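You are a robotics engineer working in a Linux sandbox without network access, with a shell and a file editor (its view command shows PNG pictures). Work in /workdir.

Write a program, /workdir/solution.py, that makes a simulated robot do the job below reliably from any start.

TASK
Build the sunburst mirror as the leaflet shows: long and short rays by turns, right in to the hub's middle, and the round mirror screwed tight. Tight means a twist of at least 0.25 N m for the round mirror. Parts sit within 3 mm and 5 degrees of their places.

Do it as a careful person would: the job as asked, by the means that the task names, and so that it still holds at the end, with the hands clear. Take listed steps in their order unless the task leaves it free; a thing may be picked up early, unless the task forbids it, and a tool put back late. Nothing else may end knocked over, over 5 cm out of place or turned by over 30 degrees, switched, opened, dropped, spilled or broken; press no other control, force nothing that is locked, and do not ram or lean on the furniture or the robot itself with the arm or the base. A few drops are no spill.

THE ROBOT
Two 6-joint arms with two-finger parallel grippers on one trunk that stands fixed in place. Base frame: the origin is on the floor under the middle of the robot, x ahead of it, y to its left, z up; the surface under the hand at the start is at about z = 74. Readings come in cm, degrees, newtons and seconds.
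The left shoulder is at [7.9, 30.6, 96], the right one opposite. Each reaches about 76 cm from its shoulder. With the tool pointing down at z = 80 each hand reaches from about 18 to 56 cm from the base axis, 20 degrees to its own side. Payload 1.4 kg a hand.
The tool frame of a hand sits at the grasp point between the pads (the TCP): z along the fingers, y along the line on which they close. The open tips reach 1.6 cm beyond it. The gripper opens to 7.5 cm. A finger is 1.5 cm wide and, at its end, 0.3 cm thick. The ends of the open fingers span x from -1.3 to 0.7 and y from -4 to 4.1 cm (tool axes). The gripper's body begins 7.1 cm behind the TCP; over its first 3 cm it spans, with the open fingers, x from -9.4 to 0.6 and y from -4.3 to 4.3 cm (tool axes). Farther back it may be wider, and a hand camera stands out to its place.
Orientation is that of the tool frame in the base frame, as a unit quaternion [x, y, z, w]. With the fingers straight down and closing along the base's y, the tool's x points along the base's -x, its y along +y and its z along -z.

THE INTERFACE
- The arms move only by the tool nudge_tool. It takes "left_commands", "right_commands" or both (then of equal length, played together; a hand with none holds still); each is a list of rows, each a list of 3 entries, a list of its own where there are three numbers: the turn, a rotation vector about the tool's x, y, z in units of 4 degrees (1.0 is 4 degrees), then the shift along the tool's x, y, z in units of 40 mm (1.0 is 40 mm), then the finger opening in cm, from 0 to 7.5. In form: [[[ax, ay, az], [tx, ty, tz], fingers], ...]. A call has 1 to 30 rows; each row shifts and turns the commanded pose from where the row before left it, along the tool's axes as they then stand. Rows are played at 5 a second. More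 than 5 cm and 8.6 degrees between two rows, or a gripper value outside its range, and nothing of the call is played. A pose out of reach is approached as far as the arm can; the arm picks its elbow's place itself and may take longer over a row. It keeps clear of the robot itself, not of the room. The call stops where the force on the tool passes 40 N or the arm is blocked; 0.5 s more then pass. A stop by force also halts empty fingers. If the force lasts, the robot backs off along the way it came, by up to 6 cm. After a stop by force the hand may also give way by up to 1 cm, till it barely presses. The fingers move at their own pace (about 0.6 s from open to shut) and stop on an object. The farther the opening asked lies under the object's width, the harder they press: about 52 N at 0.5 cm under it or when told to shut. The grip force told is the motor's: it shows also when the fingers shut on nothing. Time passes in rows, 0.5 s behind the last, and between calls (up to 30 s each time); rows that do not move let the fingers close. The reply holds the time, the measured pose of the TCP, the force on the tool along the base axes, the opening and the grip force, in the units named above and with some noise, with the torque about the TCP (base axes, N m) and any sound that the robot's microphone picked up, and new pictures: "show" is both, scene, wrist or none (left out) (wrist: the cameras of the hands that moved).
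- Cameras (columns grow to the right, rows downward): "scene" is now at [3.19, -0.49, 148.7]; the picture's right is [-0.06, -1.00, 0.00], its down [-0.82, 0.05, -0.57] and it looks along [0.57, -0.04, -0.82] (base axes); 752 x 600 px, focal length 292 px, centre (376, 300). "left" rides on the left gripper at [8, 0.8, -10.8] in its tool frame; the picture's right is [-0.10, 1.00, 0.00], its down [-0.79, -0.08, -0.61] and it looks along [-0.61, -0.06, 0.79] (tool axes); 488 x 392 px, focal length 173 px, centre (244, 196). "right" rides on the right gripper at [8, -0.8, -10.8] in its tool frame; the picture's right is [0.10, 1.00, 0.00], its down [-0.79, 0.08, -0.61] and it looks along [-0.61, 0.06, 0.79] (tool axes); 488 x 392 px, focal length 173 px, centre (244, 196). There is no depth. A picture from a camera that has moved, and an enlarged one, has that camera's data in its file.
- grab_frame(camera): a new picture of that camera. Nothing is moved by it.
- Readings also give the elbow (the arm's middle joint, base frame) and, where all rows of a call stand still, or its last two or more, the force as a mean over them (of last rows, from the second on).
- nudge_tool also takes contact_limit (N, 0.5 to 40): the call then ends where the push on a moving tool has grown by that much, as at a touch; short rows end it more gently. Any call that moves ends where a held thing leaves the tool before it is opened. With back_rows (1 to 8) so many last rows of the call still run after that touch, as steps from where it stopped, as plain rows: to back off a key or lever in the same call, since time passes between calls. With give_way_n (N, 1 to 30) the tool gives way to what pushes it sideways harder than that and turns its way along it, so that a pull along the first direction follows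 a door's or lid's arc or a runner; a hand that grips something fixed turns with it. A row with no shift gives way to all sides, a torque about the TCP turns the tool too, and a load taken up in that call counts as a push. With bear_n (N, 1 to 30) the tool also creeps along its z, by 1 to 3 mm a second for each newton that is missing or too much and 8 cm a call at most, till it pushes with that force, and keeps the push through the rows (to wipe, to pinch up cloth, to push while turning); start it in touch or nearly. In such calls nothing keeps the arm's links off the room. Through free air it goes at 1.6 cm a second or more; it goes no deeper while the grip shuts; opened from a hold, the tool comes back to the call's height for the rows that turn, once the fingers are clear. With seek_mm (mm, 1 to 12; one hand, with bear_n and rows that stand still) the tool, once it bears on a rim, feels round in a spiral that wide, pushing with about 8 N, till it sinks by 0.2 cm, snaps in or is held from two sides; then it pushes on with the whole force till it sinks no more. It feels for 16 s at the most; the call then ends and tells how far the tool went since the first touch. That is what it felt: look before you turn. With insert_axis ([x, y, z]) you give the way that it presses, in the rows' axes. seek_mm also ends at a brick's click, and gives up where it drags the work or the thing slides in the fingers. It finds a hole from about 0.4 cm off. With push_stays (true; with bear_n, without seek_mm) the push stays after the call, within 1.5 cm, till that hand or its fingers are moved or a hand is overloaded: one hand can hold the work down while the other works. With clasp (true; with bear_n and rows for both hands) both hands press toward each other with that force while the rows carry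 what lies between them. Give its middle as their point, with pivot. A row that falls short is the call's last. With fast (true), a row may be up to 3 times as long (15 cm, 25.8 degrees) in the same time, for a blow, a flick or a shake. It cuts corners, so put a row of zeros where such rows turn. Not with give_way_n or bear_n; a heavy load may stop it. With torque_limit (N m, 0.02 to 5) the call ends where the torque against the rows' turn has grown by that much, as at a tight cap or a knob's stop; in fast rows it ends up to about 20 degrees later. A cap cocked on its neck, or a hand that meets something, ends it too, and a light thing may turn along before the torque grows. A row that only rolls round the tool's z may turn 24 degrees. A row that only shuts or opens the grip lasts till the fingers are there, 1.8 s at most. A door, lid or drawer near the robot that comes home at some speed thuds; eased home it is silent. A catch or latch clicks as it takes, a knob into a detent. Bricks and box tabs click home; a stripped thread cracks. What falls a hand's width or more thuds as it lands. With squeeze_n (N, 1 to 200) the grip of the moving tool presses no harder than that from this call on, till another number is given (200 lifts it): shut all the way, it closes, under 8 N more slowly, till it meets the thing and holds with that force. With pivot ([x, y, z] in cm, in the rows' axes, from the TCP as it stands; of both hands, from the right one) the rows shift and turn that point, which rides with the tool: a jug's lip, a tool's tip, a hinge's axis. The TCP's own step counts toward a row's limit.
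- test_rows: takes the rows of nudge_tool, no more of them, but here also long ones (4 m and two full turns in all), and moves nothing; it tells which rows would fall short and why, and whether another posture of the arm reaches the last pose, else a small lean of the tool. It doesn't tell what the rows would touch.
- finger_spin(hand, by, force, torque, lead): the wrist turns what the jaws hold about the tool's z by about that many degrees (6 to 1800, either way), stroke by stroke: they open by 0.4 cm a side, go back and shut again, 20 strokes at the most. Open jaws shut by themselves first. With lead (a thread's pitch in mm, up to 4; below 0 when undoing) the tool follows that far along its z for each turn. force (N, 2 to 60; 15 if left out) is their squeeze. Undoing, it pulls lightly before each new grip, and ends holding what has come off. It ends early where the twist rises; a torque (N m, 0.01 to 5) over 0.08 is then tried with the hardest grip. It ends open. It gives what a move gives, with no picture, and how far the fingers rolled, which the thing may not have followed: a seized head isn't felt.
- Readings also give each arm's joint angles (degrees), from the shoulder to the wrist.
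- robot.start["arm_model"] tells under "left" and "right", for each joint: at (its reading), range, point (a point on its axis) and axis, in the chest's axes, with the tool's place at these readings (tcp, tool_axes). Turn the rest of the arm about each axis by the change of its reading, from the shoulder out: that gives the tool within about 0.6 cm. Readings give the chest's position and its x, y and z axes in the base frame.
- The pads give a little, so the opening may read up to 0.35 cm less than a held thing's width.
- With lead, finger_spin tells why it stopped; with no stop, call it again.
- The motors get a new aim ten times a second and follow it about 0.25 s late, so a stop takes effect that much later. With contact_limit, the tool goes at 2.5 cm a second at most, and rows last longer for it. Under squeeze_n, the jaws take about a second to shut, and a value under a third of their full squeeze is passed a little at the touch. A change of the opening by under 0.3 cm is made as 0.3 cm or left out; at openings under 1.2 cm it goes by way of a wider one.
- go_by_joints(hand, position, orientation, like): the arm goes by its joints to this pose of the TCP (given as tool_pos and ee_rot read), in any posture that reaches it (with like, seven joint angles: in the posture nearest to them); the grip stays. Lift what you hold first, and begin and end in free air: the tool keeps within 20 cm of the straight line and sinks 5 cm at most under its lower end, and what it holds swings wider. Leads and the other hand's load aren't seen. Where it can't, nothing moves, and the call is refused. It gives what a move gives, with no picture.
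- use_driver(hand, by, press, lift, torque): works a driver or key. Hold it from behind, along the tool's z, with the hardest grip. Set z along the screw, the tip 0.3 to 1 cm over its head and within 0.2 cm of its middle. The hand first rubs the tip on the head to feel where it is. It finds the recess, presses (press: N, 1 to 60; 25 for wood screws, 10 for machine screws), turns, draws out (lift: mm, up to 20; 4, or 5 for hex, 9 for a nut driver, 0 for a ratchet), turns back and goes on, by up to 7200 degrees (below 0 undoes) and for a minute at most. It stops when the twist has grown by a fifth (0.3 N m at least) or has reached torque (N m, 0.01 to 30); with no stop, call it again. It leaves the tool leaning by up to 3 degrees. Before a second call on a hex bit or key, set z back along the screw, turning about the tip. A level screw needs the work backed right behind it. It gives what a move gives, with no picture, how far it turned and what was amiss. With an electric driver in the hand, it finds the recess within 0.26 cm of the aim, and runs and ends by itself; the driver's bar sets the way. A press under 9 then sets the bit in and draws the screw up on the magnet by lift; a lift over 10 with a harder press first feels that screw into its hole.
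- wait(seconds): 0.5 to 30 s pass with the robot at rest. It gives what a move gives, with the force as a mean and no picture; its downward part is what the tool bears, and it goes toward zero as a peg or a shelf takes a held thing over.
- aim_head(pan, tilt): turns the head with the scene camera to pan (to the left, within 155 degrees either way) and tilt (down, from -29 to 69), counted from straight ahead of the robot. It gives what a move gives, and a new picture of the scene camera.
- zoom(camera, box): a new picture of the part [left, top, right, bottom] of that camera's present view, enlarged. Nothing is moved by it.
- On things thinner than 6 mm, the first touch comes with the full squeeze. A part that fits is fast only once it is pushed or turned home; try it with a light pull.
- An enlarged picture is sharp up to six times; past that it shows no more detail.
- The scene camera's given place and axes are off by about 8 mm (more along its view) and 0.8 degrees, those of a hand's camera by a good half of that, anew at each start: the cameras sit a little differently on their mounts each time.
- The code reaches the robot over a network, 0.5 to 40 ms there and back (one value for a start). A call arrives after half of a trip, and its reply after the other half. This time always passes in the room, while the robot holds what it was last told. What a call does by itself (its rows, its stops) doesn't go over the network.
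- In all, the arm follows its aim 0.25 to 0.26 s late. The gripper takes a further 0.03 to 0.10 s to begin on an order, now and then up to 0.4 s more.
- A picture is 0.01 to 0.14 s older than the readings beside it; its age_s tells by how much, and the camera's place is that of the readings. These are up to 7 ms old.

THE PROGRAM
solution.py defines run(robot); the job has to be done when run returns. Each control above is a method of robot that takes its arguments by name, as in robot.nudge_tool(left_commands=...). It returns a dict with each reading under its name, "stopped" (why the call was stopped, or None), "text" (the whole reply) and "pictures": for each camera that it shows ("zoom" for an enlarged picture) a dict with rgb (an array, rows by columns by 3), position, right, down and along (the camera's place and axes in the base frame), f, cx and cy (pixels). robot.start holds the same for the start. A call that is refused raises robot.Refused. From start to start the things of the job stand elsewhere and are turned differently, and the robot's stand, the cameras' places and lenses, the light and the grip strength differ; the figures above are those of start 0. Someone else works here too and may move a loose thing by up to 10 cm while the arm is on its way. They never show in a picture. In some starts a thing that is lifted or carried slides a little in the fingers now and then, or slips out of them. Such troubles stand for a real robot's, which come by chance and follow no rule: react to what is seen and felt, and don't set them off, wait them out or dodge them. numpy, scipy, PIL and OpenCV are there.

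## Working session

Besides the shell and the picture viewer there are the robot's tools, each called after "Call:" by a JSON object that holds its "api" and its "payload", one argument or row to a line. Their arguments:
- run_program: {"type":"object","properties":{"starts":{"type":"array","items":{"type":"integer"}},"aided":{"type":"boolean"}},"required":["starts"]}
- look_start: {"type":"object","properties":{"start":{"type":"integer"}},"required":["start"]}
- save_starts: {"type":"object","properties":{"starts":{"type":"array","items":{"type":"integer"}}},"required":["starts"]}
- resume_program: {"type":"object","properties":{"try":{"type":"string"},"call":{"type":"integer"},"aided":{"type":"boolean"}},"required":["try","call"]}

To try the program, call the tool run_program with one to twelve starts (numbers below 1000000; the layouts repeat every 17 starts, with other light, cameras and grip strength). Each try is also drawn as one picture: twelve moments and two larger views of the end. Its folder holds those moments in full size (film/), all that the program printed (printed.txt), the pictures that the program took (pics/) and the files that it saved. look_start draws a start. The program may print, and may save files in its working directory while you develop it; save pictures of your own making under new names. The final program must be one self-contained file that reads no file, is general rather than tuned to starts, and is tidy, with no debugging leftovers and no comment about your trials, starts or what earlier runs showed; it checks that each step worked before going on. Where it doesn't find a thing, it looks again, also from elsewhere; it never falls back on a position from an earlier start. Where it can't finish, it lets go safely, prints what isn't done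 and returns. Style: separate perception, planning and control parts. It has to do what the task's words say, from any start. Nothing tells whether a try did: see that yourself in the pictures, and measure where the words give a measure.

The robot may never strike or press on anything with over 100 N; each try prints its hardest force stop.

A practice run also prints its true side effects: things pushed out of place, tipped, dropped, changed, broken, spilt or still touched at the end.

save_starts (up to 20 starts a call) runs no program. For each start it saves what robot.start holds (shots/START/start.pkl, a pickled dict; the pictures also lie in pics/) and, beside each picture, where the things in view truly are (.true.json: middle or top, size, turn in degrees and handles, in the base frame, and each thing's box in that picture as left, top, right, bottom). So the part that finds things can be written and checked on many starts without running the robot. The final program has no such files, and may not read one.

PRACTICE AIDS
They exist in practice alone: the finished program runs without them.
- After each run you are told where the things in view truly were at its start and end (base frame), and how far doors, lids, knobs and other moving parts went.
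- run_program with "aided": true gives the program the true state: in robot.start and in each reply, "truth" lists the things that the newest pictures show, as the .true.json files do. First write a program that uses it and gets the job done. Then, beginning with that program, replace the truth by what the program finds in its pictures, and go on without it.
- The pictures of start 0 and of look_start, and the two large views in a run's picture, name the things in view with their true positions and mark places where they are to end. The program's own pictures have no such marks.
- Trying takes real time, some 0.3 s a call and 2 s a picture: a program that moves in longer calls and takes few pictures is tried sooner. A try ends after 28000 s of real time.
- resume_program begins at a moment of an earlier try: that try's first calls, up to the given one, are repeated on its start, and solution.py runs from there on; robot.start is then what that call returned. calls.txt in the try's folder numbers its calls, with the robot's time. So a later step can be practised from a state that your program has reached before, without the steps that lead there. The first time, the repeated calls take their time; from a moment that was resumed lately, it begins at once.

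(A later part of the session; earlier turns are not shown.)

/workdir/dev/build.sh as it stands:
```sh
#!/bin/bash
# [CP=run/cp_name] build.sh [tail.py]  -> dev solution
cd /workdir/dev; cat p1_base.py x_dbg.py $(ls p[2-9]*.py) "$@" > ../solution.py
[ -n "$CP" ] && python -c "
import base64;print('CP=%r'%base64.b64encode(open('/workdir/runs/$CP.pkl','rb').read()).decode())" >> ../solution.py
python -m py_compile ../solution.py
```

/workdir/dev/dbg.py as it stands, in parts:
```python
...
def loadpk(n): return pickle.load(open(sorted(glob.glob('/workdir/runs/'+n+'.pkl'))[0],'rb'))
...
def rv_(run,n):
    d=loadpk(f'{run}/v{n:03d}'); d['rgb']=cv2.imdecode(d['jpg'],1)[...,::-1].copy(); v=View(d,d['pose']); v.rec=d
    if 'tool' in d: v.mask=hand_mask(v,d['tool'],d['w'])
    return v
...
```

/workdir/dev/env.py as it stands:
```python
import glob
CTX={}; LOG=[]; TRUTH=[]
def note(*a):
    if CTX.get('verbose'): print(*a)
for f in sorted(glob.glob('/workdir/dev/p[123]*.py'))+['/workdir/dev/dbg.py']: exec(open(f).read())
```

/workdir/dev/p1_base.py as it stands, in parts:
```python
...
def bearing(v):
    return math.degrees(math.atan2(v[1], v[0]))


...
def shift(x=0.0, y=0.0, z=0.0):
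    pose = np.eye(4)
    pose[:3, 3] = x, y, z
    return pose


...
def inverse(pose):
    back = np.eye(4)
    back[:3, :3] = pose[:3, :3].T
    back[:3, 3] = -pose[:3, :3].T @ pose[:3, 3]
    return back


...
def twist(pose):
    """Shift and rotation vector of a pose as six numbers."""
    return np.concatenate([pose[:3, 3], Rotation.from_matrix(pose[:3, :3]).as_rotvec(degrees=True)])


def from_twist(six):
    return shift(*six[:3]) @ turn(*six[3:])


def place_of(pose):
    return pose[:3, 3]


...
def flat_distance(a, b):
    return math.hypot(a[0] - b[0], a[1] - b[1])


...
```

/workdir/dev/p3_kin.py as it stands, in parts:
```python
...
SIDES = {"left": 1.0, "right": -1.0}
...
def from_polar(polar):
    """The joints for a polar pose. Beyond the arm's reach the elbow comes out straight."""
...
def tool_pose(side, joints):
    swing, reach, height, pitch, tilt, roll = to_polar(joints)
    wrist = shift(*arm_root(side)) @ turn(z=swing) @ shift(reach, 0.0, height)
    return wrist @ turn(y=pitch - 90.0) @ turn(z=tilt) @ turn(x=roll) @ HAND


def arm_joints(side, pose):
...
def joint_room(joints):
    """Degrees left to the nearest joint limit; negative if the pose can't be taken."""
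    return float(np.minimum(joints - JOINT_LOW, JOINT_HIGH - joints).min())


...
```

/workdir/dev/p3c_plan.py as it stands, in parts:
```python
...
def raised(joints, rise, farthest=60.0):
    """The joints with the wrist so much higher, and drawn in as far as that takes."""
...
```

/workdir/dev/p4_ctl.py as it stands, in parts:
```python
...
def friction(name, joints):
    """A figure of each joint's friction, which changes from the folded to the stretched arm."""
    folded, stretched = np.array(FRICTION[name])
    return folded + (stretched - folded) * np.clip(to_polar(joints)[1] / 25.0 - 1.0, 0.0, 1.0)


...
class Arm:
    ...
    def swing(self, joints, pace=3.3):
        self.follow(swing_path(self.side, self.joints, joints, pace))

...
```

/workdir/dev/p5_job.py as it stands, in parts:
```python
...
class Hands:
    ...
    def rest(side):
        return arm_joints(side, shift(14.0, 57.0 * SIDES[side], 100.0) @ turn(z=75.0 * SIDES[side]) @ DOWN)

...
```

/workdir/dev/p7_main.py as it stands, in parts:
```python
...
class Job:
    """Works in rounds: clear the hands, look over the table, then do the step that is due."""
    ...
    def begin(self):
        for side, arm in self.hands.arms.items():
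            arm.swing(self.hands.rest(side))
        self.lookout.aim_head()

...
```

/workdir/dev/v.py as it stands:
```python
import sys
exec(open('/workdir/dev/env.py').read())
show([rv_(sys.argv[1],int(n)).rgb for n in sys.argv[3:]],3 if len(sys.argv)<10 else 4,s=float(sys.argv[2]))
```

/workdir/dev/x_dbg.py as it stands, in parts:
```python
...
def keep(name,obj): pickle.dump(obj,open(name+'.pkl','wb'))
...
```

```bash
cd /workdir; awk -F'[][ ]' '($2>=186 && $2<=256)||($2>=580 && $2<=633)' runs/031_start1/notes.txt | grep -E " off | held|width" | sed 's/  */ /g' | cut -c1-150 | awk 'NR<=14 || (NR>=26 && NR<=40)'; sed -n '/^\[27 /p;/^\[2[0-6] /p' runs/031_start1/notes.txt | cut -c1-150
```

```text
[190 312s v66] width 1.10 [ 0.01 0.12 -0.15 0.01 0.21 -0.1 ] 0.00 3.60 6.50
[193 319s v67] held [-0.07 -0. -0.06 0.16 0.19 0.3 ] 0.85 48 hub [ 0.34 -0.34 0.1 -0.27 -0.04 0.09] 0.93 452
[194 322s v67] off [ 0.56 -0.16 2.3 -0.02 -0.31 0.11] [ 1.22 -0.5 0.74]
[204 331s v68] held [ 0. -0.03 0.01 0.19 0.23 0.11] 0.76 45 hub [-0.12 -0.6 -0.02 -0.02 -0.02 0.07] 0.54 217
[204 331s v68] off [ 0.47 -0.6 1.14 1.23 0.15 0.16] [ 0.65 -0.69 0.74]
[213 339s v69] held [-0. -0.03 0.01 0.09 0.2 0.12] 0.77 45 hub [ 0.02 -0.03 -0.02 0.01 -0.01 -0.06] 0.58 229
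[213 339s v69] off [0.45 0.04 1.13 1.36 0.74 0.17] [ 0.63 -0.05 0.74]
[216 342s v70] held [ 0. 0.01 0.02 0.25 0.23 -0.05] 0.81 47 hub [-0.17 0.08 -0.02 -0.03 -0.04 0.03] 0.59 229
[216 342s v70] off [ 0.5 0.04 0.63 1.2 0.13 -0.05] [0.45 0.06 0.74]
[218 344s v71] held [-0. 0. 0.02 0.24 0.19 -0.01] 0.84 48 hub [ 0.04 -0.04 -0.03 -0.01 -0.05 -0.02] 0.59 226
[218 344s v71] off [ 0.55 0.01 0.66 1.2 0.05 -0.05] [0.51 0.03 0.74]
[220 346s v72] held [-0. 0.02 0.02 0.27 0.2 -0.09] 0.90 54 hub [ 0.02 -0.03 -0.03 -0.01 -0. -0.04] 0.60 229
[220 346s v72] off [ 0.57 0.01 0.69 1.22 0.05 -0.04] [0.55 0.02 0.74]
[222 347s v73] held [-0.01 0.01 0.01 0.24 0.23 -0.07] 0.83 47 hub [ 0.05 0.02 -0.04 -0.04 -0.01 0.04] 0.57 224
[255 376s v79] held [ 0. 0.01 0.03 0.26 0.25 -0.01] 0.87 50 hub [ 0.16 -0.11 -0.01 0. -0.13 -0.08] 0.58 211
[585 842s v157] width 1.08 [ 0.09 -0.02 -0.05 -0.13 -0.04 -0.12] 0.00 3.60 7.83
[588 848s v158] held [-0.12 0.02 -0.06 0.28 -0.08 0.16] 0.92 36 hub [-0.17 0.12 -0.04 -0.14 0.18 -0.44] 0.92 358
[588 848s v158] off [ 0.44 -0.1 2.47 0.59 0.01 0.62] [ 0.03 -0.6 0.74]
[594 853s v159] held [-0.01 -0. -0.01 0.08 -0.24 0.07] 1.00 42 hub [ 0.1 -0.13 0.07 -0.05 -0.14 -0.15] 0.89 369
[594 853s v159] off [0.36 0.13 0.89 0.67 0.22 0.05] [0.32 0.09 0.74]
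[597 856s v160] held [ 0.02 0. -0.02 0.14 -0.1 0.04] 0.98 41 hub [ 0.01 0.02 0.02 -0.03 -0.02 -0.02] 0.92 370
[597 856s v160] off [ 0.51 0.08 0.92 0.56 -0.05 -0.08] [0.47 0.02 0.74]
[600 859s v161] held [-0.01 -0.01 -0. 0.06 -0.22 0.16] 1.00 42 hub [-0.03 -0.07 -0.12 0.02 0.08 -0.03] 0.93 374
[600 859s v161] off [0.43 0.02 0.62 0.29 0.01 0.03] [0.46 0.06 0.74]
[602 860s v162] held [-0.01 -0.01 0. 0.07 -0.07 0.12] 0.96 40 hub [-0. -0. 0.02 -0.03 0.01 -0.02] 0.94 377
[602 860s v162] off [0.43 0.02 0.6 0.33 0.17 0.01] [0.46 0.06 0.74]
[604 862s v163] held [-0.01 -0.01 0. 0.11 -0.15 0.16] 0.98 41 hub [ 0. -0.01 0.01 0.01 0.06 -0.02] 0.93 376
[604 862s v163] off [0.43 0.01 0.56 0.38 0.07 0.05] [0.48 0.07 0.74]
[606 864s v164] held [ 0.01 -0. -0.02 0.19 -0.11 0.09] 0.96 40 hub [ 0.01 -0. 0. -0.05 -0.03 -0.02] 0.91 374
[21 40s v11]   cal left 5.00 None
[23 43s v12]   cal left 23.20 None
[25 50s v13]   cal left 23.20 None
[25 50s v13]   tips True
[27 56s v14] TROUBLE the hub was moved
[27 56s v14] checkpoint 27
```

```bash
cd /workdir/dev; cat > tr.py <<'E'
import sys
exec(open('/workdir/dev/env.py').read())
for n in sys.argv[2:]:
    r=rv_(sys.argv[1],int(n)).rec; T=r['truth']
    h=[t for t in T if 'hub' in t['name']]
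    q=[t for t in T if 'ray' in t['name'] and 'tool' in r and flat_distance(t['centre'],place_of(r['tool']))<2.6]
    print(n,h and (h[0]['centre'],h[0]['yaw'],h[0]['tilt']),[(t['centre'],t['yaw'],t['tilt'],round(bearing(np.subtract(t['centre'],h[0]['centre'])),1) if h else 0) for t in q], twist(r['tool'])[:3] if 'tool' in r else '')
E
python tr.py 031_start1 65 67 68 69 70 72 79 158 159 161 163 166 170; python v.py 031_start1 0.8 67 68 70 159 163 170
```

```text
65 ([43.2, 1.6, 75.6], 61.0, 0) [] [41.29 -0.02 82.06]
67 ([43.2, 1.6, 75.6], 61.0, 0) [([45.8, 0.7, 80.7], 169.0, 6, -19.1)] [46.5   0.46 82.05]
68 ([43.2, 1.6, 75.6], 61.0, 0) [([33.7, 4.0, 76.5], 164.0, 1, 165.8)] [34.13  3.84 77.65]
69 ([43.2, 1.6, 75.6], 61.0, 0) [([33.5, 3.3, 76.4], 164.0, 1, 170.1)] [33.99  3.22 77.58]
70 ([43.2, 1.6, 75.6], 61.0, 0) [([33.4, 3.4, 76.1], 164.0, 1, 169.6)] [33.78  3.31 77.08]
72 ([43.2, 1.6, 75.6], 61.0, 0) [([33.4, 3.4, 76.1], 164.0, 1, 169.6)] [33.79  3.3  77.09]
79 ([43.7, 1.5, 75.6], 61.0, 0) [([33.9, 3.3, 76.0], 164.0, 2, 169.6)] [34.36  3.16 77.19]
158 ([43.5, 1.5, 75.6], 62.0, 0) [([51.8, -0.9, 77.7], -16.0, 1, -16.1)] [50.42 -0.34 79.09]
159 ([43.5, 1.5, 75.6], 62.0, 0) [([51.8, -0.7, 76.1], -16.0, 0, -14.8)] [50.51 -0.28 77.57]
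161 ([43.5, 1.5, 75.6], 62.0, 0) [([51.8, -0.8, 75.9], -16.0, 1, -15.5)] [50.53 -0.46 77.21]
163 ([43.5, 1.5, 75.6], 62.0, 0) [([51.8, -0.8, 75.8], -16.0, 1, -15.5)] [50.54 -0.48 77.17]
166 ([43.5, 1.5, 75.6], 62.0, 0) [([51.8, -0.8, 76.0], -16.0, 1, -15.5)] [50.49 -0.46 77.29]
170 ([43.5, 1.5, 75.6], 62.0, 0) [([51.8, -0.8, 76.4], -16.0, 1, -15.5)] [50.5  -0.34 77.84]
```

View /tmp/a.png

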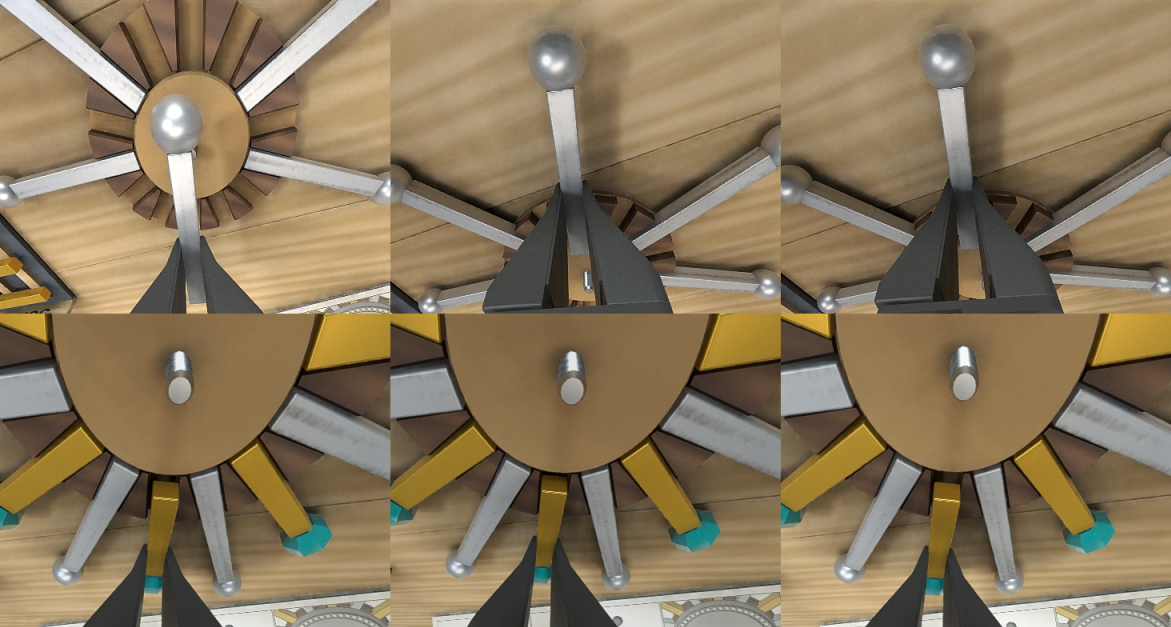

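```bash
cd /workdir/dev; python - <<'E'
exec(open('/workdir/dev/env.py').read())
for run in ('031_start1','031_start0','031_start3'):
    L=loadpk(run+'/log'); print(run)
    k=0
    r=rv_('031_start1',163).rec['q']
    for i,e in enumerate(L):
        if run=='031_start1' and 'q0' in e and e['side']=='right' and np.abs(e['q0']-r).max()<3:
            k+=1
            if k<22: print(i,e['tag'],e['q0'] if k==1 else '', 'want',(e['goal']-e['q0']) if 'goal' in e else e['steps'],'got',e['q']-e['q0'], e['bias'] if k==1 else '')
    D=np.array([np.r_[(e['goal']-e['q0'])[1],e['q']-e['q0']] for e in L if e['tag']=='follow' and np.abs(np.delete(e['goal']-e['q0'],1)).max()<1e-6 and (e['goal']-e['q0'])[1]>0])
    print(len(D), np.median(D,0), D.std(0))
    F=np.array([e['q']-e['goal'] for e in L if e['tag']=='follow' and np.abs(e['goal']-e['q0']).max()>6]); print('follow',len(F),F.mean(0),F.std(0), F[-40:].mean(0),F[-40:].std(0))
    for s in SIDES: print(s,[e['bias'] for e in L if e.get('side')==s][-1])
    S=[e for e in L if e['tag']=='settle']; print('settle',len(S),np.mean([e['n'] for e in S]),np.mean([np.abs(e['err']/e['tol']).max()<1 for e in S]))
E
```

```text
031_start1
395 follow [ 35.01  62.77  50.61  50.1  -15.47  46.87] want [ 0.14  2.4  -1.65 -0.11 -0.55  0.67] got [ 0.07  1.86 -1.09 -0.31 -0.43  0.82] [-0.15  0.13 -0.88  0.45 -0.1  -0.05]
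396 tap  want [ 0.    0.35  0.   -0.3   0.    0.  ] got [-0.11  0.2   0.8  -0.9   0.04 -0.09] 
397 tap  want [ 0.   -0.23  0.    0.    0.35  0.11] got [-0.06 -0.12  0.12 -0.1   0.32  0.09] 
398 tap  want [ 0.   -0.18  0.    0.    0.21  0.  ] got [ 0.   -0.09 -0.04  0.03  0.12  0.  ] 
399 tap  want [ 0.    0.    0.   -0.16  0.   -0.13] got [ 0.04 -0.01  0.07 -0.02 -0.   -0.02] 
401 tap  want [ 0.   -0.19  0.    0.   -0.47  0.  ] got [ 0.03  0.02 -0.07  0.01 -0.48 -0.02] 
402 tap  want [ 0.   -0.17  0.    0.   -0.12  0.  ] got [-0.   -0.12  0.1  -0.07  0.    0.05] 
404 follow  want [0.   0.89 0.   0.   0.   0.  ] got [-0.06  0.35  0.19 -0.17  0.08 -0.01] 
405 follow  want [0.   0.55 0.   0.   0.   0.  ] got [-0.01  0.01  0.12 -0.18 -0.01 -0.01] 
406 follow  want [0.   0.55 0.   0.   0.   0.  ] got [-0.    0.01  0.01 -0.01  0.    0.  ] 
407 follow  want [0.   0.52 0.   0.   0.   0.  ] got [-0.03  0.05 -0.02 -0.01  0.04 -0.  ] 
408 follow  want [0.   0.48 0.   0.   0.   0.  ] got [-0.01  0.02  0.05 -0.07 -0.   -0.01] 
409 tap  want [ 0.   -0.6   0.    0.15 -0.14  0.  ] got [-0.02 -0.82  0.02  0.1  -0.07  0.  ] 
410 tap  want [ 0.    0.18  0.    0.    0.   -0.16] got [-0.02  0.02  0.03  0.   -0.01 -0.01] 
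411 tap  want [0.   0.15 0.   0.   0.   0.  ] got [ 0.02 -0.    0.01  0.02 -0.02  0.04] 
412 tap  want [ 0.    0.14  0.    0.    0.   -0.07] got [ 0.05  0.01  0.11 -0.03  0.01 -0.01] 
414 follow  want [0.   1.07 0.   0.   0.   0.  ] got [ 0.01  0.26  0.29 -0.1   0.07  0.02] 
415 follow  want [0.   0.81 0.   0.   0.   0.  ] got [ 0.01  0.02  0.2  -0.32 -0.   -0.03] 
416 follow  want [0.   0.62 0.   0.   0.   0.  ] got [ 0.03 -0.    0.2  -0.28 -0.    0.01] 
417 follow  want [0.   0.51 0.   0.   0.   0.  ] got [-0.    0.01  0.2  -0.18 -0.   -0.  ] 
418 tap  want [ 0.   -0.57  0.    0.   -0.17 -0.26] got [ 0.05 -1.03  0.35 -0.14 -0.06 -0.23] 
91 [ 0.71  0.01  0.13  0.05 -0.1   0.    0.  ] [0.32 0.04 0.38 0.24 0.23 0.06 0.04]
follow 317 [ 0.09  0.15 -0.07  0.01  0.02 -0.13] [0.57 0.77 0.92 1.06 0.34 0.44] [ 0.18  0.56 -0.88  0.45 -0.08 -0.66] [0.24 0.5  0.34 0.42 0.26 0.73]
left [ 0.11 -0.98  0.16  0.15 -0.3  -0.19]
right [ 0.08 -0.52 -0.77  0.69 -0.21  0.17]
settle 127 3.4803149606299213 0.7401574803149606
031_start0
45 [ 0.92 -0.01  0.18 -0.02 -0.01  0.    0.  ] [0.36 0.06 0.42 0.13 0.16 0.05 0.03]
follow 211 [ 0.03  0.18 -0.56  0.5   0.04 -0.17] [0.2  0.36 0.86 0.72 0.4  0.52] [ 0.09  0.38 -1.76  1.32  0.19 -0.33] [0.36 0.4  0.65 0.5  0.65 1.  ]
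left [ 0.48 -0.12  0.12 -0.5  -0.03  0.26]
right [ 0.06 -0.01 -0.1  -0.17  0.05 -0.01]
settle 54 2.3703703703703702 0.8518518518518519
031_start3
39 [ 1.18 -0.01  0.32 -0.01 -0.01  0.   -0.  ] [0.39 0.05 0.54 0.09 0.11 0.05 0.04]
follow 225 [-0.04  0.09 -0.01  0.02  0.16 -0.36] [0.19 0.33 0.48 0.3  0.34 0.62] [-0.13  0.16  0.02  0.02  0.43 -1.04] [0.14 0.24 0.27 0.26 0.35 0.92]
left [ 0.01  0.1  -0.37 -0.06 -0.09  0.27]
right [-0.17 -0.35  0.08 -0.03  0.13 -0.21]
settle 54 2.6296296296296298 0.9074074074074074
```

```bash
cd /workdir/dev; cat > t33.py <<'E'
exec(open('/workdir/dev/env.py').read()); exec(open('/workdir/dev/p4_ctl.py').read())
from scipy.optimize import least_squares
import sys
for run in sys.argv[1:]:
    L=loadpk(run+'/log')
    for s in SIDES:
        F=[e for e in L if e['tag']=='follow' and e['side']==s and np.abs(e['goal']-e['q0']).max()>6 and np.abs(e['way']).min()>0 and place_of(tool_pose(s,e['q']))[2]>79.5]
        n=len(F)
        for F in (F[:n//3],F[n//3:2*n//3],F[2*n//3:]):
            aim=np.array([e['goal']+e['bias']+e['way']*friction('drag',e['goal']) for e in F]); tgt=np.array([e['q']+e['way']*friction('drag',e['goal']) for e in F])
            c=shift(35,0,85)
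            def res(x): return np.array([arm_joints(s,c@from_twist(x)@inverse(c)@tool_pose(s,a)) for a in aim])-tgt
            r=least_squares(lambda x:res(x).ravel(),np.zeros(6),loss='soft_l1',f_scale=.3)
            print(run[4:],s[0],len(F),'raw',(tgt-aim).mean(0),(tgt-aim).std(0),'E',r.x,'res',res(r.x).mean(0),res(r.x).std(0))
E
python t33.py 031_start0 031_start1 031_start3 | sed 's/  */ /g'
```

```text
start0 l 14 raw [ 0.02 0.21 0.01 0.24 -0.04 0.04] [0.11 0.32 0.53 0.33 0.15 0.13] E [-0.01 -0.02 -0.06 0.05 0.07 0.12] res [-0. -0.07 -0.16 -0.16 0.05 -0.15] [0.11 0.28 0.44 0.3 0.15 0.13]
start0 l 15 raw [ 0.05 0.22 -0. 0.2 -0.04 0.05] [0.12 0.2 0.37 0.31 0.23 0.24] E [-0.06 0.07 -0.12 0.11 0.34 0.01] res [ 0. -0.04 -0.04 -0.05 -0.01 -0.02] [0.13 0.19 0.36 0.31 0.19 0.24]
start0 l 15 raw [-0.3 0.37 -0.97 0.9 0.01 -0.13] [0.5 0.55 1.23 0.89 0.2 0.51] E [ 0.31 -0.27 0.24 -0.11 0.07 -0.11] res [-0.04 0.07 -0.33 -0.02 -0.06 -0.1 ] [0.29 0.54 1.23 0.97 0.18 0.25]
start0 r 13 raw [-0.03 0.14 0.26 0.03 0.15 0.06] [0.1 0.18 0.29 0.24 0.42 0.35] E [-0.06 0.02 -0.11 0.09 0.3 -0.12] res [ 0. -0.01 -0.13 -0.09 -0.05 0.05] [0.1 0.15 0.27 0.24 0.37 0.34]
start0 r 13 raw [-0.05 0.22 0.18 -0.04 -0.04 -0. ] [0.09 0.27 0.25 0.2 0.27 0.14] E [-0.03 -0.07 -0.24 -0.18 0.27 -0.09] res [ 0. 0.03 -0.11 -0.01 -0.02 0.05] [0.08 0.25 0.27 0.19 0.23 0.14]
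start0 r 14 raw [-0.02 0.06 0.03 0.23 0. 0.04] [0.13 0.27 0.44 0.32 0.23 0.21] E [-0.08 -0.05 0.01 -0.05 0.23 0. ] res [ 0. -0.07 -0.05 -0.02 -0.02 -0.06] [0.13 0.24 0.36 0.31 0.21 0.19]
start1 l 34 raw [0.04 0. 0.28 0.08 0.02 0.02] [0.12 0.38 0.44 0.36 0.27 0.15] E [-0.12 0.09 -0.1 0.11 0.24 0.02] res [ 0. -0.05 -0.02 -0.08 -0.02 -0.01] [0.12 0.33 0.39 0.32 0.26 0.15]
start1 l 34 raw [ 0.11 0.35 -0.6 0.6 0.1 0.11] [0.23 0.32 0.63 0.33 0.42 0.22] E [0.03 0.19 0.03 0.12 0.42 0.06] res [ 0. -0.06 0. 0.03 -0.05 -0.08] [0.14 0.3 0.56 0.34 0.28 0.1 ]
start1 l 34 raw [-0.13 0.58 0.34 -0.43 0.51 -0.05] [0.45 1. 1.61 1.48 0.53 0.45] E [-0.11 0.08 -0.71 0.63 0.54 0.04] res [-0.03 -0.07 -0.19 0.2 -0.15 -0.11] [0.4 0.93 1.57 1.46 0.43 0.4 ]
start1 r 19 raw [-0.02 0.11 0.35 -0.15 0.03 -0.14] [0.11 0.23 0.4 0.24 0.28 0.21] E [-0.1 -0.07 -0.16 -0.06 0.25 -0. ] res [-0. -0.08 -0.03 -0.02 -0. 0.14] [0.11 0.23 0.36 0.18 0.22 0.2 ]
start1 r 19 raw [ 0.15 -0.5 1.46 -0.69 0.05 0.03] [0.17 0.69 1.13 0.62 0.21 0.16] E [-0.34 0.02 -0.13 -0.03 0.22 0.04] res [-0. -0.04 -0.08 0.03 -0.03 0.09] [0.12 0.43 0.59 0.33 0.23 0.11]
start1 r 20 raw [ 0.03 0.27 0.96 -0.7 -0.03 -0.19] [0.32 0.75 0.83 0.4 0.39 0.35] E [-0.25 -0.08 -0.29 0.26 0.46 0.11] res [-0.02 -0.11 -0.08 -0.01 0.13 0.1 ] [0.28 0.4 0.4 0.29 0.28 0.33]
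start3 l 13 raw [-0.06 -0.02 0.16 0.13 -0.08 0.02] [0.14 0.2 0.3 0.19 0.25 0.16] E [-0.1 -0.03 -0.05 0.04 0.2 0.02] res [ 0. 0.02 -0.1 -0.04 0.1 -0.1 ] [0.15 0.16 0.31 0.17 0.21 0.16]
start3 l 14 raw [-0.16 0.09 -0.03 0.24 0.1 -0.21] [0.14 0.31 0.52 0.31 0.11 0.21] E [-0.04 -0.11 -0.02 0.11 0.07 0.15] res [-0. -0.04 -0.1 -0.06 -0.02 -0.1 ] [0.13 0.19 0.29 0.23 0.11 0.17]
start3 l 14 raw [ 0.02 -0.28 0.44 0.05 0.02 -0.03] [0.37 0.57 0.87 0.39 0.22 0.39] E [-0.12 -0.16 0.02 0.09 -0.09 0.19] res [ 0.01 -0.1 -0.06 -0.09 0.03 -0.14] [0.15 0.16 0.33 0.21 0.19 0.14]
start3 r 16 raw [ 0.05 0.14 0.12 0.05 0.09 -0.15] [0.15 0.24 0.58 0.27 0.41 0.38] E [-0.04 0.07 -0.02 0.08 0.11 -0.02] res [-0. -0.06 -0.21 -0.01 -0.02 0.23] [0.14 0.22 0.52 0.27 0.37 0.38]
start3 r 16 raw [ 0.03 0.06 0.21 0.02 -0.05 0.11] [0.15 0.24 0.42 0.24 0.28 0.18] E [-0.05 0.06 -0.09 0.01 0.09 -0.07] res [-0. -0.03 -0.08 -0.12 0.07 -0.02] [0.12 0.21 0.37 0.25 0.26 0.16]
start3 r 16 raw [ 0.09 0.29 -0.12 0.07 -0.06 0.15] [0.17 0.36 0.6 0.33 0.4 0.2 ] E [-0.04 0.11 -0.15 -0. 0.29 -0.12] res [-0.01 -0.01 -0.06 0.02 0.12 0.06] [0.16 0.17 0.35 0.32 0.32 0.18]
```

```bash
cd /workdir/dev; cat > t34.py <<'E'
exec(open('/workdir/dev/env.py').read()); exec(open('/workdir/dev/p4_ctl.py').read())
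import sys
run,s,a,b=sys.argv[1],sys.argv[2],int(sys.argv[3]),int(sys.argv[4])
L=loadpk(run+'/log'); k=0; low=np.full(6,999.); high=-low
for i,e in enumerate(L):
    if e.get('side')!=s: continue
    if e['tag']=='follow':
        aim=e['goal']+e['bias']+e['way']*friction('drag',e['goal']); low=np.minimum(low,aim); high=np.maximum(high,aim)
        if np.abs(e['goal']-e['q0']).max()>6 and np.abs(e['way']).min()>0 and place_of(tool_pose(s,e['q']))[2]>79.5:
            tgt=e['q']+e['way']*friction('drag',e['goal']); k+=1
            if a<=k<b: print(k,i,np.round(e['goal']).astype(int),'d',place_of(tool_pose(s,tgt))-place_of(tool_pose(s,aim)),tgt-aim,'low elbow %.0f'%low[2])
            low=np.full(6,999.); high=-low
E
python t34.py 031_start1 right 12 34 | sed 's/  */ /g'; python - <<'E'
import pickle
s=pickle.load(open('/workdir/shots/0/start.pkl','rb')); print([ (j['at'],j['range']) for j in s['arm_model']['right']['joints']] if 'joints' in s['arm_model']['right'] else s['arm_model']['right'])
E
```

```text
12 174 [31 62 47 64 0 58] d [-0.21 -0.17 -0.17] [-0.05 -0.52 1.38 -0.61 0.08 -0.29] low elbow 46
13 198 [35 65 39 73 0 58] d [ 0.22 0.06 -0.1 ] [-0.1 0.16 -0.1 -0.47 0.03 0.07] low elbow 38
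14 199 [-74 12 87 81 0 1] d [-0.28 0.12 -0.04] [ 0.01 0.05 0.14 0.35 -0.77 -0.26] low elbow 87
15 258 [ 7 15 128 34 0 98] d [-0.24 -0.12 -0.07] [-0.27 0.01 0.2 0.22 0.16 -0.53] low elbow 128
16 284 [25 50 68 60 0 90] d [-0.17 0.01 -0.16] [ 0. 0.03 0.37 -0.19 0.27 -0.44] low elbow 67
17 285 [-74 12 87 81 0 1] d [-0.13 -0.12 -0.19] [-0.04 0.45 -0.05 -0.06 -0.44 -0.18] low elbow 87
18 306 [ 19 35 98 45 0 -71] d [-0.08 0.11 -0.09] [ 0.03 -0.18 0.46 -0.45 0.4 -0.14] low elbow 97
19 311 [ 46 54 60 48 0 -25] d [-0.36 -0.05 -0.45] [ 0.2 0.06 0.87 -0.41 0.2 -0.11] low elbow 60
20 325 [ 45 61 46 66 0 -24] d [-0.2 0.02 -0.24] [ 0.16 -0.14 0.81 -0.5 -0.02 0.31] low elbow 45
21 331 [36 64 41 62 0 30] d [-0.18 -0.03 -0.16] [ 0.03 -0.57 1.47 -0.83 0.19 -0.01] low elbow 40
22 352 [ 30 13 130 30 11 -69] d [-0.31 0.01 -0.23] [ 0.24 0.19 0.39 -0.14 0.14 0.15] low elbow 41
23 357 [ 46 65 46 50 14 -40] d [-0.44 -0.04 -0.32] [ 0.34 -0.48 1.63 -0.78 -0.12 -0.02] low elbow 46
24 371 [ 52 56 55 51 0 -43] d [-0.27 0.06 -0.35] [ 0.25 0.12 0.53 -0.38 0.01 0.29] low elbow 45
25 372 [ 6 49 71 57 -5 98] d [-0.45 0.02 -0.4 ] [ 0.08 -0.07 1.03 -0.27 -0.03 -0.09] low elbow 72
26 377 [ 57 57 63 58 0 -84] d [-0.44 -0.13 -0.3 ] [ 0.3 -0. 0.7 -0.11 0.12 0.32] low elbow 63
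27 388 [ 16 44 82 58 -20 106] d [-0.33 -0.04 -0.41] [-0.04 -0.18 1.29 -0.92 0.25 -0.18] low elbow 62
28 394 [ 35 63 50 50 -16 47] d [-0.36 -0.04 -0.18] [ 0.09 -0.56 1.46 -0.57 0.3 0.02] low elbow 50
29 433 [ 3 38 94 47 -25 92] d [-0.41 0.18 -0.12] [ 0.15 -0.42 1.01 -0.29 0.28 -0.03] low elbow 47
30 436 [-74 12 87 81 0 1] d [-0.18 0.05 -0.1 ] [-0.24 0.15 0.12 0.16 -0.08 -0.24] low elbow 85
31 504 [ 2 38 93 48 -20 91] d [-0.19 0.28 -0.2 ] [ 0.28 -0.12 0.68 -0.5 0.29 -0.01] low elbow 91
32 523 [30 66 36 65 0 47] d [-0.33 -0.22 -0.12] [ 0.04 -2.03 4.23 -2.11 -0.22 0.09] low elbow 35
33 547 [35 59 55 45 -1 24] d [-0.57 0.07 -0.09] [ 0.46 -1.09 2.26 -1. -0.17 0.02] low elbow 53
{'at': [1.15, 18.21, 0.0, 88.51, 73.37, 89.25, 0.8], 'range': [[-148.0, 173.0], [-88.0, 118.0], [0.0, 0.0], [2.0, 175.0], [-88.0, 88.0], [2.0, 178.0], [-118.0, 118.0]], 'point': [[6.0, -30.0, -4.09], [8.0, -29.96, 0.0], [8.0, -29.96, 0.0], [16.25, -29.79, 25.08], [41.43, -29.28, 23.78], [45.37, -29.21, 16.37], [41.42, -29.24, 12.85]], 'axis': [[0.0, 0.0, 1.0], [-0.0201, 0.9998, 0.0], [0.0, 0.0, 0.0], [-0.0201, 0.9998, 0.0], [-0.0201, 0.9998, 0.0], [-0.9998, -0.0201, 0.0014], [-0.0017, 0.013, -0.9999]], 'slides': [False, False, False, False, False, False, False], 'tcp': [36.99, -29.1, -0.24], 'tool_axes': [[-1.0, -0.0062, 0.0016], [-0.0061, 0.9999, 0.013], [-0.0017, 0.013, -0.9999]]}
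```

```bash
cd /workdir; awk -F'[][ ]' '($2>=1026 && $2<=1036)||($2>=1047 && $2<=1060)||($2>=1071 && $2<=1076)||($2>=1084 && $2<=1092)' runs/031_start1/notes.txt | grep -v "seat\|TRUE" | sed 's/  */ /g' | cut -c1-190; cd dev; python tr.py 031_start1 275 281 287 293;  python v.py 031_start1 0.6 275 281 287 276 282 288
```

```text
[1026 1436s v275] short [45.38 0.29 76.91] ('left', False, 26.0) -7.00 0.00 3.60 3.67 [-0.45 0.15 -0.48 -3.64 -7.04 -1.11] 0.74 58
[1034 1446s v275] width 1.08 [ 0.34 0.14 0.17 0.33 0.13 -0.02] 0.00 3.60 8.44
[1035 1447s v275] lay short [ 30.53 55.98 74.56 -1.27 -4.76 -29.98] 30.87
[1036 1452s v275] STOP left stopped in row 16 (left hand): the held thing left the tool; the commanded pose is now the measured one [0.3, -0.2, -0.1]
[1036 1452s v275] TROUBLE stopped in row 16 (left hand): the held thing left the tool; the commanded pose is now the measured one
[1047 1468s v281] short [22.27 12.93 74.56] ('left', False, 15.0) 0.00 0.00 3.60 0.69 [-0.14 0.14 -0.23 0.3 -0.55 0.38] 0.88 72
[1059 1480s v281] width 0.00 [ -4.91 0.32 -22.22 -17.01 3.35 3.24] 0.00 3.60 5.69
[1059 1480s v281] TROUBLE the fingers missed a short ray
[1071 1499s v287] short [22.27 12.93 74.56] ('left', True, 0.0) 0.00 0.00 3.60 2.50 [ 0.18 0.18 0.18 -0.16 -0.53 0.33] 0.84 55
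[1075 1506s v287] STOP left stopped in row 2 (left hand): the force on the tool passed its limit at 41 N (the readings are from after the stop); the commanded pose is now the measured one [-
[1075 1506s v287] TROUBLE stopped in row 2 (left hand): the force on the tool passed its limit at 41 N (the readings are from after the stop); the commanded pose is now the measured one
[1084 1522s v293] short [26.16 10.21 74.56] ('left', False, -10.0) 0.00 0.00 3.60 0.31 [-0.23 0.17 -0.85 0.27 -7.84 2.05] 0.95 68
275 ([42.7, 1.0, 75.6], 61.0, 0) [([50.9, -1.3, 75.2], -17.0, 0, -15.7)] [48.76 -0.4  81.13]
281 ([42.6, 1.3, 75.6], 61.0, 0) [] [24.64 14.34 79.84]
287 ([42.6, 1.3, 75.6], 61.0, 0) [] [26.53 17.55 77.82]
293 ([42.6, 1.3, 75.6], 61.0, 0) [([28.2, 14.2, 75.0], 78.0, 90, 138.1)] [27.05 15.82 79.26]
```

View /tmp/a.png

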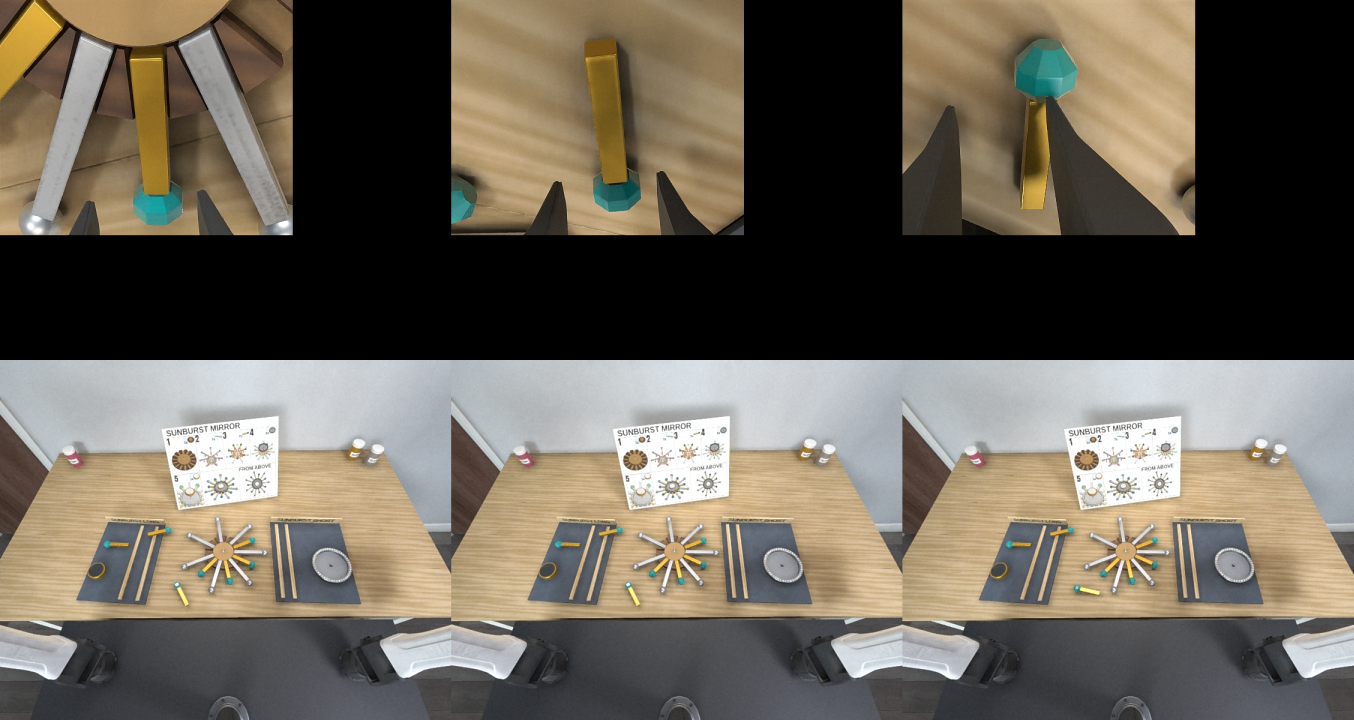

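```bash
cd /workdir/dev; python - <<'E'
exec(open('/workdir/dev/env.py').read())
L=loadpk('031_start1/log'); r=rv_('031_start1',281).rec['q']
i0=[i for i,e in enumerate(L) if 'q' in e and e['side']=='left' and np.abs(e['q']-r).max()<.3][0]
for i in range(i0-5,i0+20):
    e=L[i]
    if 'q0' in e: print(i,e['tag'],e['side'][0],np.round(e['q0']).astype(int),'want',(e['goal']-e['q0']) if 'goal' in e else e['steps'],'got',e['q']-e['q0'],place_of(tool_pose(e['side'],e['q'])))
E
sed -n '1034,1060p' ../runs/031_start1/calls.txt | awk '{printf "%s:%s ",$1,$2}'
```

```text
688 tap l [-37  58  65  33   5 -17] want [-0.12 -0.17  0.    0.    0.27  0.  ] got [-0.02 -0.18  0.17 -0.02  0.12  0.05] [49.48 -2.4  78.29]
690 follow l [-37  58  66  33   5 -17] want [-0.25 -4.16  2.32  1.87  0.08 -0.24] got [-0.23 -4.06  2.45  1.82 -0.15 -0.13] [48.43 -1.97 80.27]
691 follow l [  2  39  90  34 -11  27] want [ 0.74 -3.78 -0.73  4.65 -0.15  0.73] got [ 0.55 -3.55 -0.65  4.73 -0.11  0.52] [50.11 31.2  84.58]
692 follow l [  3  35  89  39 -11  27] want [ 70.74 -23.29  -2.1   42.28  10.61 -28.6 ] got [ 70.75 -23.84  -1.42  42.39  10.71 -28.8 ] [ 13.89  56.68 100.02]
693 follow l [74 11 88 81  0 -2] want [-118.1    -5.74   54.2   -59.59   17.79  -69.84] got [-118.02   -5.49   53.72  -58.72   17.4   -70.01] [25.33 12.56 80.58]
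694 follow l [-44   6 141  23  17 -72] want [ 0.39  2.88  2.19 -5.88  0.92  0.3 ] got [ 0.13  1.46  0.95 -2.29  0.47 -0.1 ] [25.38 12.78 79.76]
695 follow l [-44   7 142  20  18 -72] want [  2.16   7.1    2.38 -11.03   0.25   2.4 ] got [ 0.11  0.81  0.02  0.37 -0.06  0.12] [25.1  13.1  79.39]
696 tap l [-44   8 142  21  18 -71] want [ 0.7  0.7  0.  -0.7  0.7  0.4] got [-0.91 -3.45 -3.51  8.83 -0.03 -1.13] [24.67 12.91 81.74]
697 tap l [-45   5 139  30  18 -73] want [ 0.7   0.7   0.7  -0.7   0.7   0.11] got [-0.75 -2.25 -3.38  8.21  0.2  -1.07] [24.06 13.11 83.73]
698 tap l [-46   2 135  38  18 -74] want [ 0.7  0.7  0.7 -0.7  0.7  0. ] got [-0.63 -1.79 -3.51  7.58  0.23 -1.14] [23.57 13.31 85.74]
699 tap l [-46   1 132  45  18 -75] want [ 0.7  0.7  0.7 -0.7  0.7  0. ] got [-0.26 -0.72 -4.22  7.34  0.09 -0.85] [23.27 13.48 87.72]
700 tap l [-47   0 128  53  18 -76] want [ 0.7  0.7  0.7 -0.7  0.7  0. ] got [-0.56  0.18 -4.88  7.03  0.32 -0.87] [23.1  13.44 89.71]
701 tap l [-47   0 123  60  19 -77] want [ 0.7  0.7  0.7 -0.7  0.7  0. ] got [-0.32  0.75 -5.16  6.63  0.24 -0.71] [23.07 13.37 91.67]
702 tap l [-47   1 118  66  19 -77] want [ 0.7  0.7  0.7 -0.7  0.7  0. ] got [-0.14  1.68 -5.86  6.32  0.25 -0.43] [23.28 13.15 93.57]
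703 tap l [-48   2 112  73  19 -78] want [ 0.7  0.7  0.7 -0.7  0.7  0. ] got [ 0.08  1.94 -5.98  5.74  0.4  -0.35] [23.7  12.91 95.4 ]
705 follow l [-48   5  97  87  19 -78] want [-1.91  2.2  -8.7   7.13 -0.49 -1.95] got [-0.01  0.01 -0.08  0.01 -0.01 -0.  ] [23.5  12.29 99.14]
706 follow l [-48   5  97  87  19 -78] want [121.93   6.95  -9.79  -5.87 -18.71  76.99] got [121.9   10.09  -7.54 -10.9  -18.52  76.96] [14.35 58.31 97.33]
707 follow l [74 15 89 76  0 -1] want [-126.13   -8.24   53.44  -51.55    3.42  101.08] got [-119.65   -4.51   56.19  -57.37    2.91  100.53] [27.28 15.5  78.46]
708 follow l [-46  10 145  19   3  99] want [-6.24 -1.23 -1.32  1.83  1.04  0.46] got [ 0.12  1.34  0.23 -5.53  1.2   0.21] [28.72 14.58 78.29]
709 follow l [-46  12 146  13   4  99] want [-5.91  3.3  -0.11  0.   -0.16  0.7 ] got [ 0.89  6.25  0.99 -5.19  3.95  0.2 ] [29.19 16.26 76.1 ]
710 tap l [-45  18 147   8   8 100] want [-0.7  -0.7   0.    0.7  -0.7   0.33] got [ 2.92 -0.27  0.32 -0.2  -1.87 -0.19] [29.47 17.12 75.93]
711 follow l [-39  16 147   9   3  99] want [ 113.19   -4.2   -59.86   72.51   -2.58 -100.79] got [ 112.9    -4.3   -59.89   72.21   -2.04 -101.11] [ 14.05  57.13 100.03]
712 follow l [73 12 87 81  1 -2] want [-95.76  -2.03  53.02 -56.03  -6.5  -95.1 ] got [-95.52  -1.    53.59 -56.55  -5.74 -94.7 ] [28.13 14.69 79.89]
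1034:1445.7 1035:1447.4 1036:1451.8 1037:1452.6 1038:1453.5 1039:1455.3 1040:1460.4 1041:1460.6 1042:1460.7 1043:1460.7 1044:1460.8 1045:1461.1 1046:1468.4 1047:1468.5 1048:1469.7 1049:1470.8 1050:1471.8 1051:1472.7 1052:1473.7 1053:1474.6 1054:1475.6 1055:1476.5 1056:1477.7 1057:1478.8 1058:1479.6 1059:1480.5 1060:1481.3 
```

```bash
cd /workdir/dev; cat > e14.py <<'E'
def run(robot):
    job=Job(robot); job.begin(); H=job.hands; arm=H.arms['left']
    def rows(poses,last):
        out=[]
        for p in poses:
            s=twist(inverse(last)@p); last=p; out.append([(s[3:]/4).tolist(),(s[:3]/4).tolist(),7.5])
        return out
    q=np.array([-44.,7,141,22,17,-72]); up=raised(q,8.0)
    arm.swing(up)
    r=robot.test_rows(left_commands=rows([tool_pose('left',q+np.array([2.16,7.1,2.38,-11.03,.25,2.4])*k) for k in (0,.5,1,1.5)],tool_pose('left',arm.aim)))
    print(list(r.keys())); print(r['text'])
    r=robot.test_rows(left_commands=[[[0,0,0],[0,0,0],7.5]]); print(r['text'])
    arm.swing(q); print(H.link.reply['text'][:900])
    arm.swing(q+np.array([2.16,7.1,2.38,-11.03,.25,2.4])*.7); r=H.link.reply; print({k:v for k,v in r.items() if not k.startswith(('left','right','pic','truth','chest'))})
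E
./build.sh e14.py
```

```text
(no output)
```

Call:
{"api": "run_program", "payload": {
  "starts": [1],
  "aided": true
}}

```text
start 1: the program ran to its end; ended at 18 s after 8 calls; force stops 0; side effects: none; picture: runs/032_start1/film.png
truly, at the start (base frame, cm): slotted hub middle [39.7, 8.7, 75.6], turned 61.0 degrees; long ray middle [26.8, 33.7, 76.0], turned 86.0 degrees; short ray middle [26.4, -21.3, 76.0], turned -92.0 degrees; long ray middle [31.2, 33.4, 76.0], turned 86.0 degrees; short ray middle [31.1, -16.5, 75.8], turned 96.0 degrees; long ray middle [35.5, 33.0, 76.0], turned 86.0 degrees; short ray middle [35.1, -21.6, 76.0], turned -92.0 degrees; long ray middle [39.9, 32.7, 76.0], turned 86.0 degrees; short ray middle [39.5, -21.7, 76.0], turned -92.0 degrees; long ray middle [44.2, 32.4, 76.0], turned 86.0 degrees; short ray middle [43.8, -21.9, 76.0], turned -92.0 degrees; long ray middle [48.5, 32.1, 76.0], turned 86.0 degrees; short ray middle [48.2, -22.0, 76.0], turned -92.0 degrees; long ray middle [53.7, 35.1, 75.9], turned -90.0 degrees; short ray middle [52.5, -22.2, 76.0], turned -92.0 degrees; pearl rimmed plate middle [36.4, -36.0, 75.5], turned -92.0 degrees
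truly, at the end (base frame, cm): slotted hub middle [39.7, 8.7, 75.6], turned 61.0 degrees; long ray middle [26.8, 33.7, 76.0], turned 86.0 degrees; short ray middle [26.4, -21.3, 76.0], turned -92.0 degrees; long ray middle [31.2, 33.4, 76.0], turned 86.0 degrees; short ray middle [31.1, -16.5, 75.8], turned 96.0 degrees; long ray middle [35.5, 33.0, 76.0], turned 86.0 degrees; short ray middle [35.1, -21.6, 76.0], turned -92.0 degrees; long ray middle [39.9, 32.7, 76.0], turned 86.0 degrees; short ray middle [39.5, -21.7, 76.0], turned -92.0 degrees; long ray middle [44.2, 32.4, 76.0], turned 86.0 degrees; short ray middle [43.8, -21.9, 76.0], turned -92.0 degrees; long ray middle [48.5, 32.1, 76.0], turned 86.0 degrees; short ray middle [48.2, -22.0, 76.0], turned -92.0 degrees; long ray middle [53.7, 35.1, 75.9], turned -90.0 degrees; short ray middle [52.5, -22.2, 76.0], turned -92.0 degrees; pearl rimmed plate middle [36.4, -36.0, 75.5], turned -92.0 degrees
['stopped', 'text', 'left hand would fall short', 'truth', 'pictures']
left hand would fall short: row 2, 3, 4 (row 2: the arm would meet the robot's body; short by 0.6 cm and 0.0 degrees; no clear posture reaches the last pose from here; it does with the tool turned by [-7.0, 13.0, -1.0] degrees about the base axes)
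every row is in reach
time_s: 17.4
left_tool_pos: [25.29, 12.56, 80.12]
left_ee_rot: [-0.253, 0.953, 0.008, 0.169]
left_force: [0.0, -0.2, 0.6]
left_wrist_torque: [0.01, 0.04, 0.0]
left_width: 7.5
left_grasp_force: 0.1
left_joint angles: [44.0, 7.0, 0.0, 141.2, 22.2, 107.0, 72.4]
left_elbow: [9.8, 26.4, 122.21]
right_tool_pos: [13.93, -57.21, 100.16]
right_ee_rot: [0.609, 0.793, -0.004, 0.003]
right_force: [1.2, -0.4, -0.1]
right_wrist_torque: [0.02, -0.03, -0.03]
right_width: 7.5
right_grasp_force: 0.0
right_joint angles: [-73.8, 11.8, 0.0, 86.5, 81.1, 90.2, 1.2]
right_elbow: [8.1, -37.09, 121.81]
left joints allow a turn about the tool's z of: [120.0, -40.0]
chest position: [0.01, 0.0, 96.0]
chest axes: [[1.0, 0.0, 0.0], [0.0, 1.0, 0.0], [0.0, 0.0, 1.0]]
head pan, tilt: [0.0, 58.0]
{'stopped': None, 'text': "time_s: 18.1\nleft_tool_pos: [25.37, 12.63, 79.51]\nleft_ee_rot: [-0.252, 0.953, 0.007, 0.17]\nleft_force: [0.1, -1.2, 1.9]\nleft_wrist_torque: [-0.03, 0.0, -0.01]\nleft_width: 7.5\nleft_grasp_force: 0.0\nleft_joint angles: [43.8, 8.2, 0.0, 141.9, 20.2, 107.0, 71.9]\nleft_elbow: [10.08, 26.0, 122.11]\nleft hand out of reach, approached as far as the arm can: row 1 (row 1: the arm would meet the robot's body; short by 0.6 cm and 0.0 degrees)\nright_tool_pos: [13.92, -57.21, 100.16]\nright_ee_rot: [0.609, 0.793, -0.004, 0.003]\nright_force: [0.5, -0.5, -0.1]\nright_wrist_torque: [-0.02, -0.02, -0.02]\nright_width: 7.5\nright_grasp_force: 0.0\nright_joint angles: [-73.8, 11.8, 0.0, 86.5, 81.1, 90.2, 1.2]\nright_elbow: [8.1, -37.09, 121.81]\nleft joints allow a turn about the tool's z of: [120.0, -40.0]\nchest position: [0.01, 0.0, 96.0]\nchest axes: [[1.0, 0.0, 0.0], [0.0, 1.0, 0.0], [0.0, 0.0, 1.0]]\nhead pan, tilt: [0.0, 58.0]", 'time_s': 18.1, 'head pan, tilt': [0.0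, 58.0]}
```

```bash
cd /workdir/dev; cat > e14.py <<'E'
def run(robot):
    job=Job(robot); job.begin(); H=job.hands; rng=np.random.default_rng(0); out=[]
    for side in SIDES:
        arm=H.arms[side]; sg=SIDES[side]
        arm.swing(from_polar([0,40,8,180,0,0]))
        for k in range(500 if side=='left' else 150):
            p=np.array([sg*rng.uniform(-85,85) if k%3==0 else sg*rng.uniform(-80,-10),0,0,rng.uniform(140,205),rng.uniform(-30,30),rng.uniform(-108,108)]); z=rng.uniform(75,92) if k%2 else rng.uniform(75,79)
            p[1]=35; p[2]+=z-tool_pose(side,from_polar(p))[2,3]
            Q=[from_polar(p*[1,0,1,1,1,1]+[0,r,0,0,0,0]) for r in np.arange(40,12,-1.)]; Q=[q for q in Q if joint_room(q)>0]
            if len(Q)<5: continue
            q0=arm.aim; pre=[q0+(Q[0]-q0)*t for t in (.33,.66)]; Q=(pre+Q)[:30]
            rows=[]; last=tool_pose(side,q0)
            for q in Q:
                T=tool_pose(side,q); s=twist(inverse(last)@T); last=T; rows.append([(s[3:]/4).tolist(),(s[:3]/4).tolist(),7.5 if k%2 else 2.0])
            r=robot.test_rows(**{side+'_commands':rows}); out.append((side,np.array(Q),r['text'],rows[0][2]))
        arm.swing(H.rest(side))
    keep('reach',out)
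E
./build.sh e14.py
```

```text
(no output)
```

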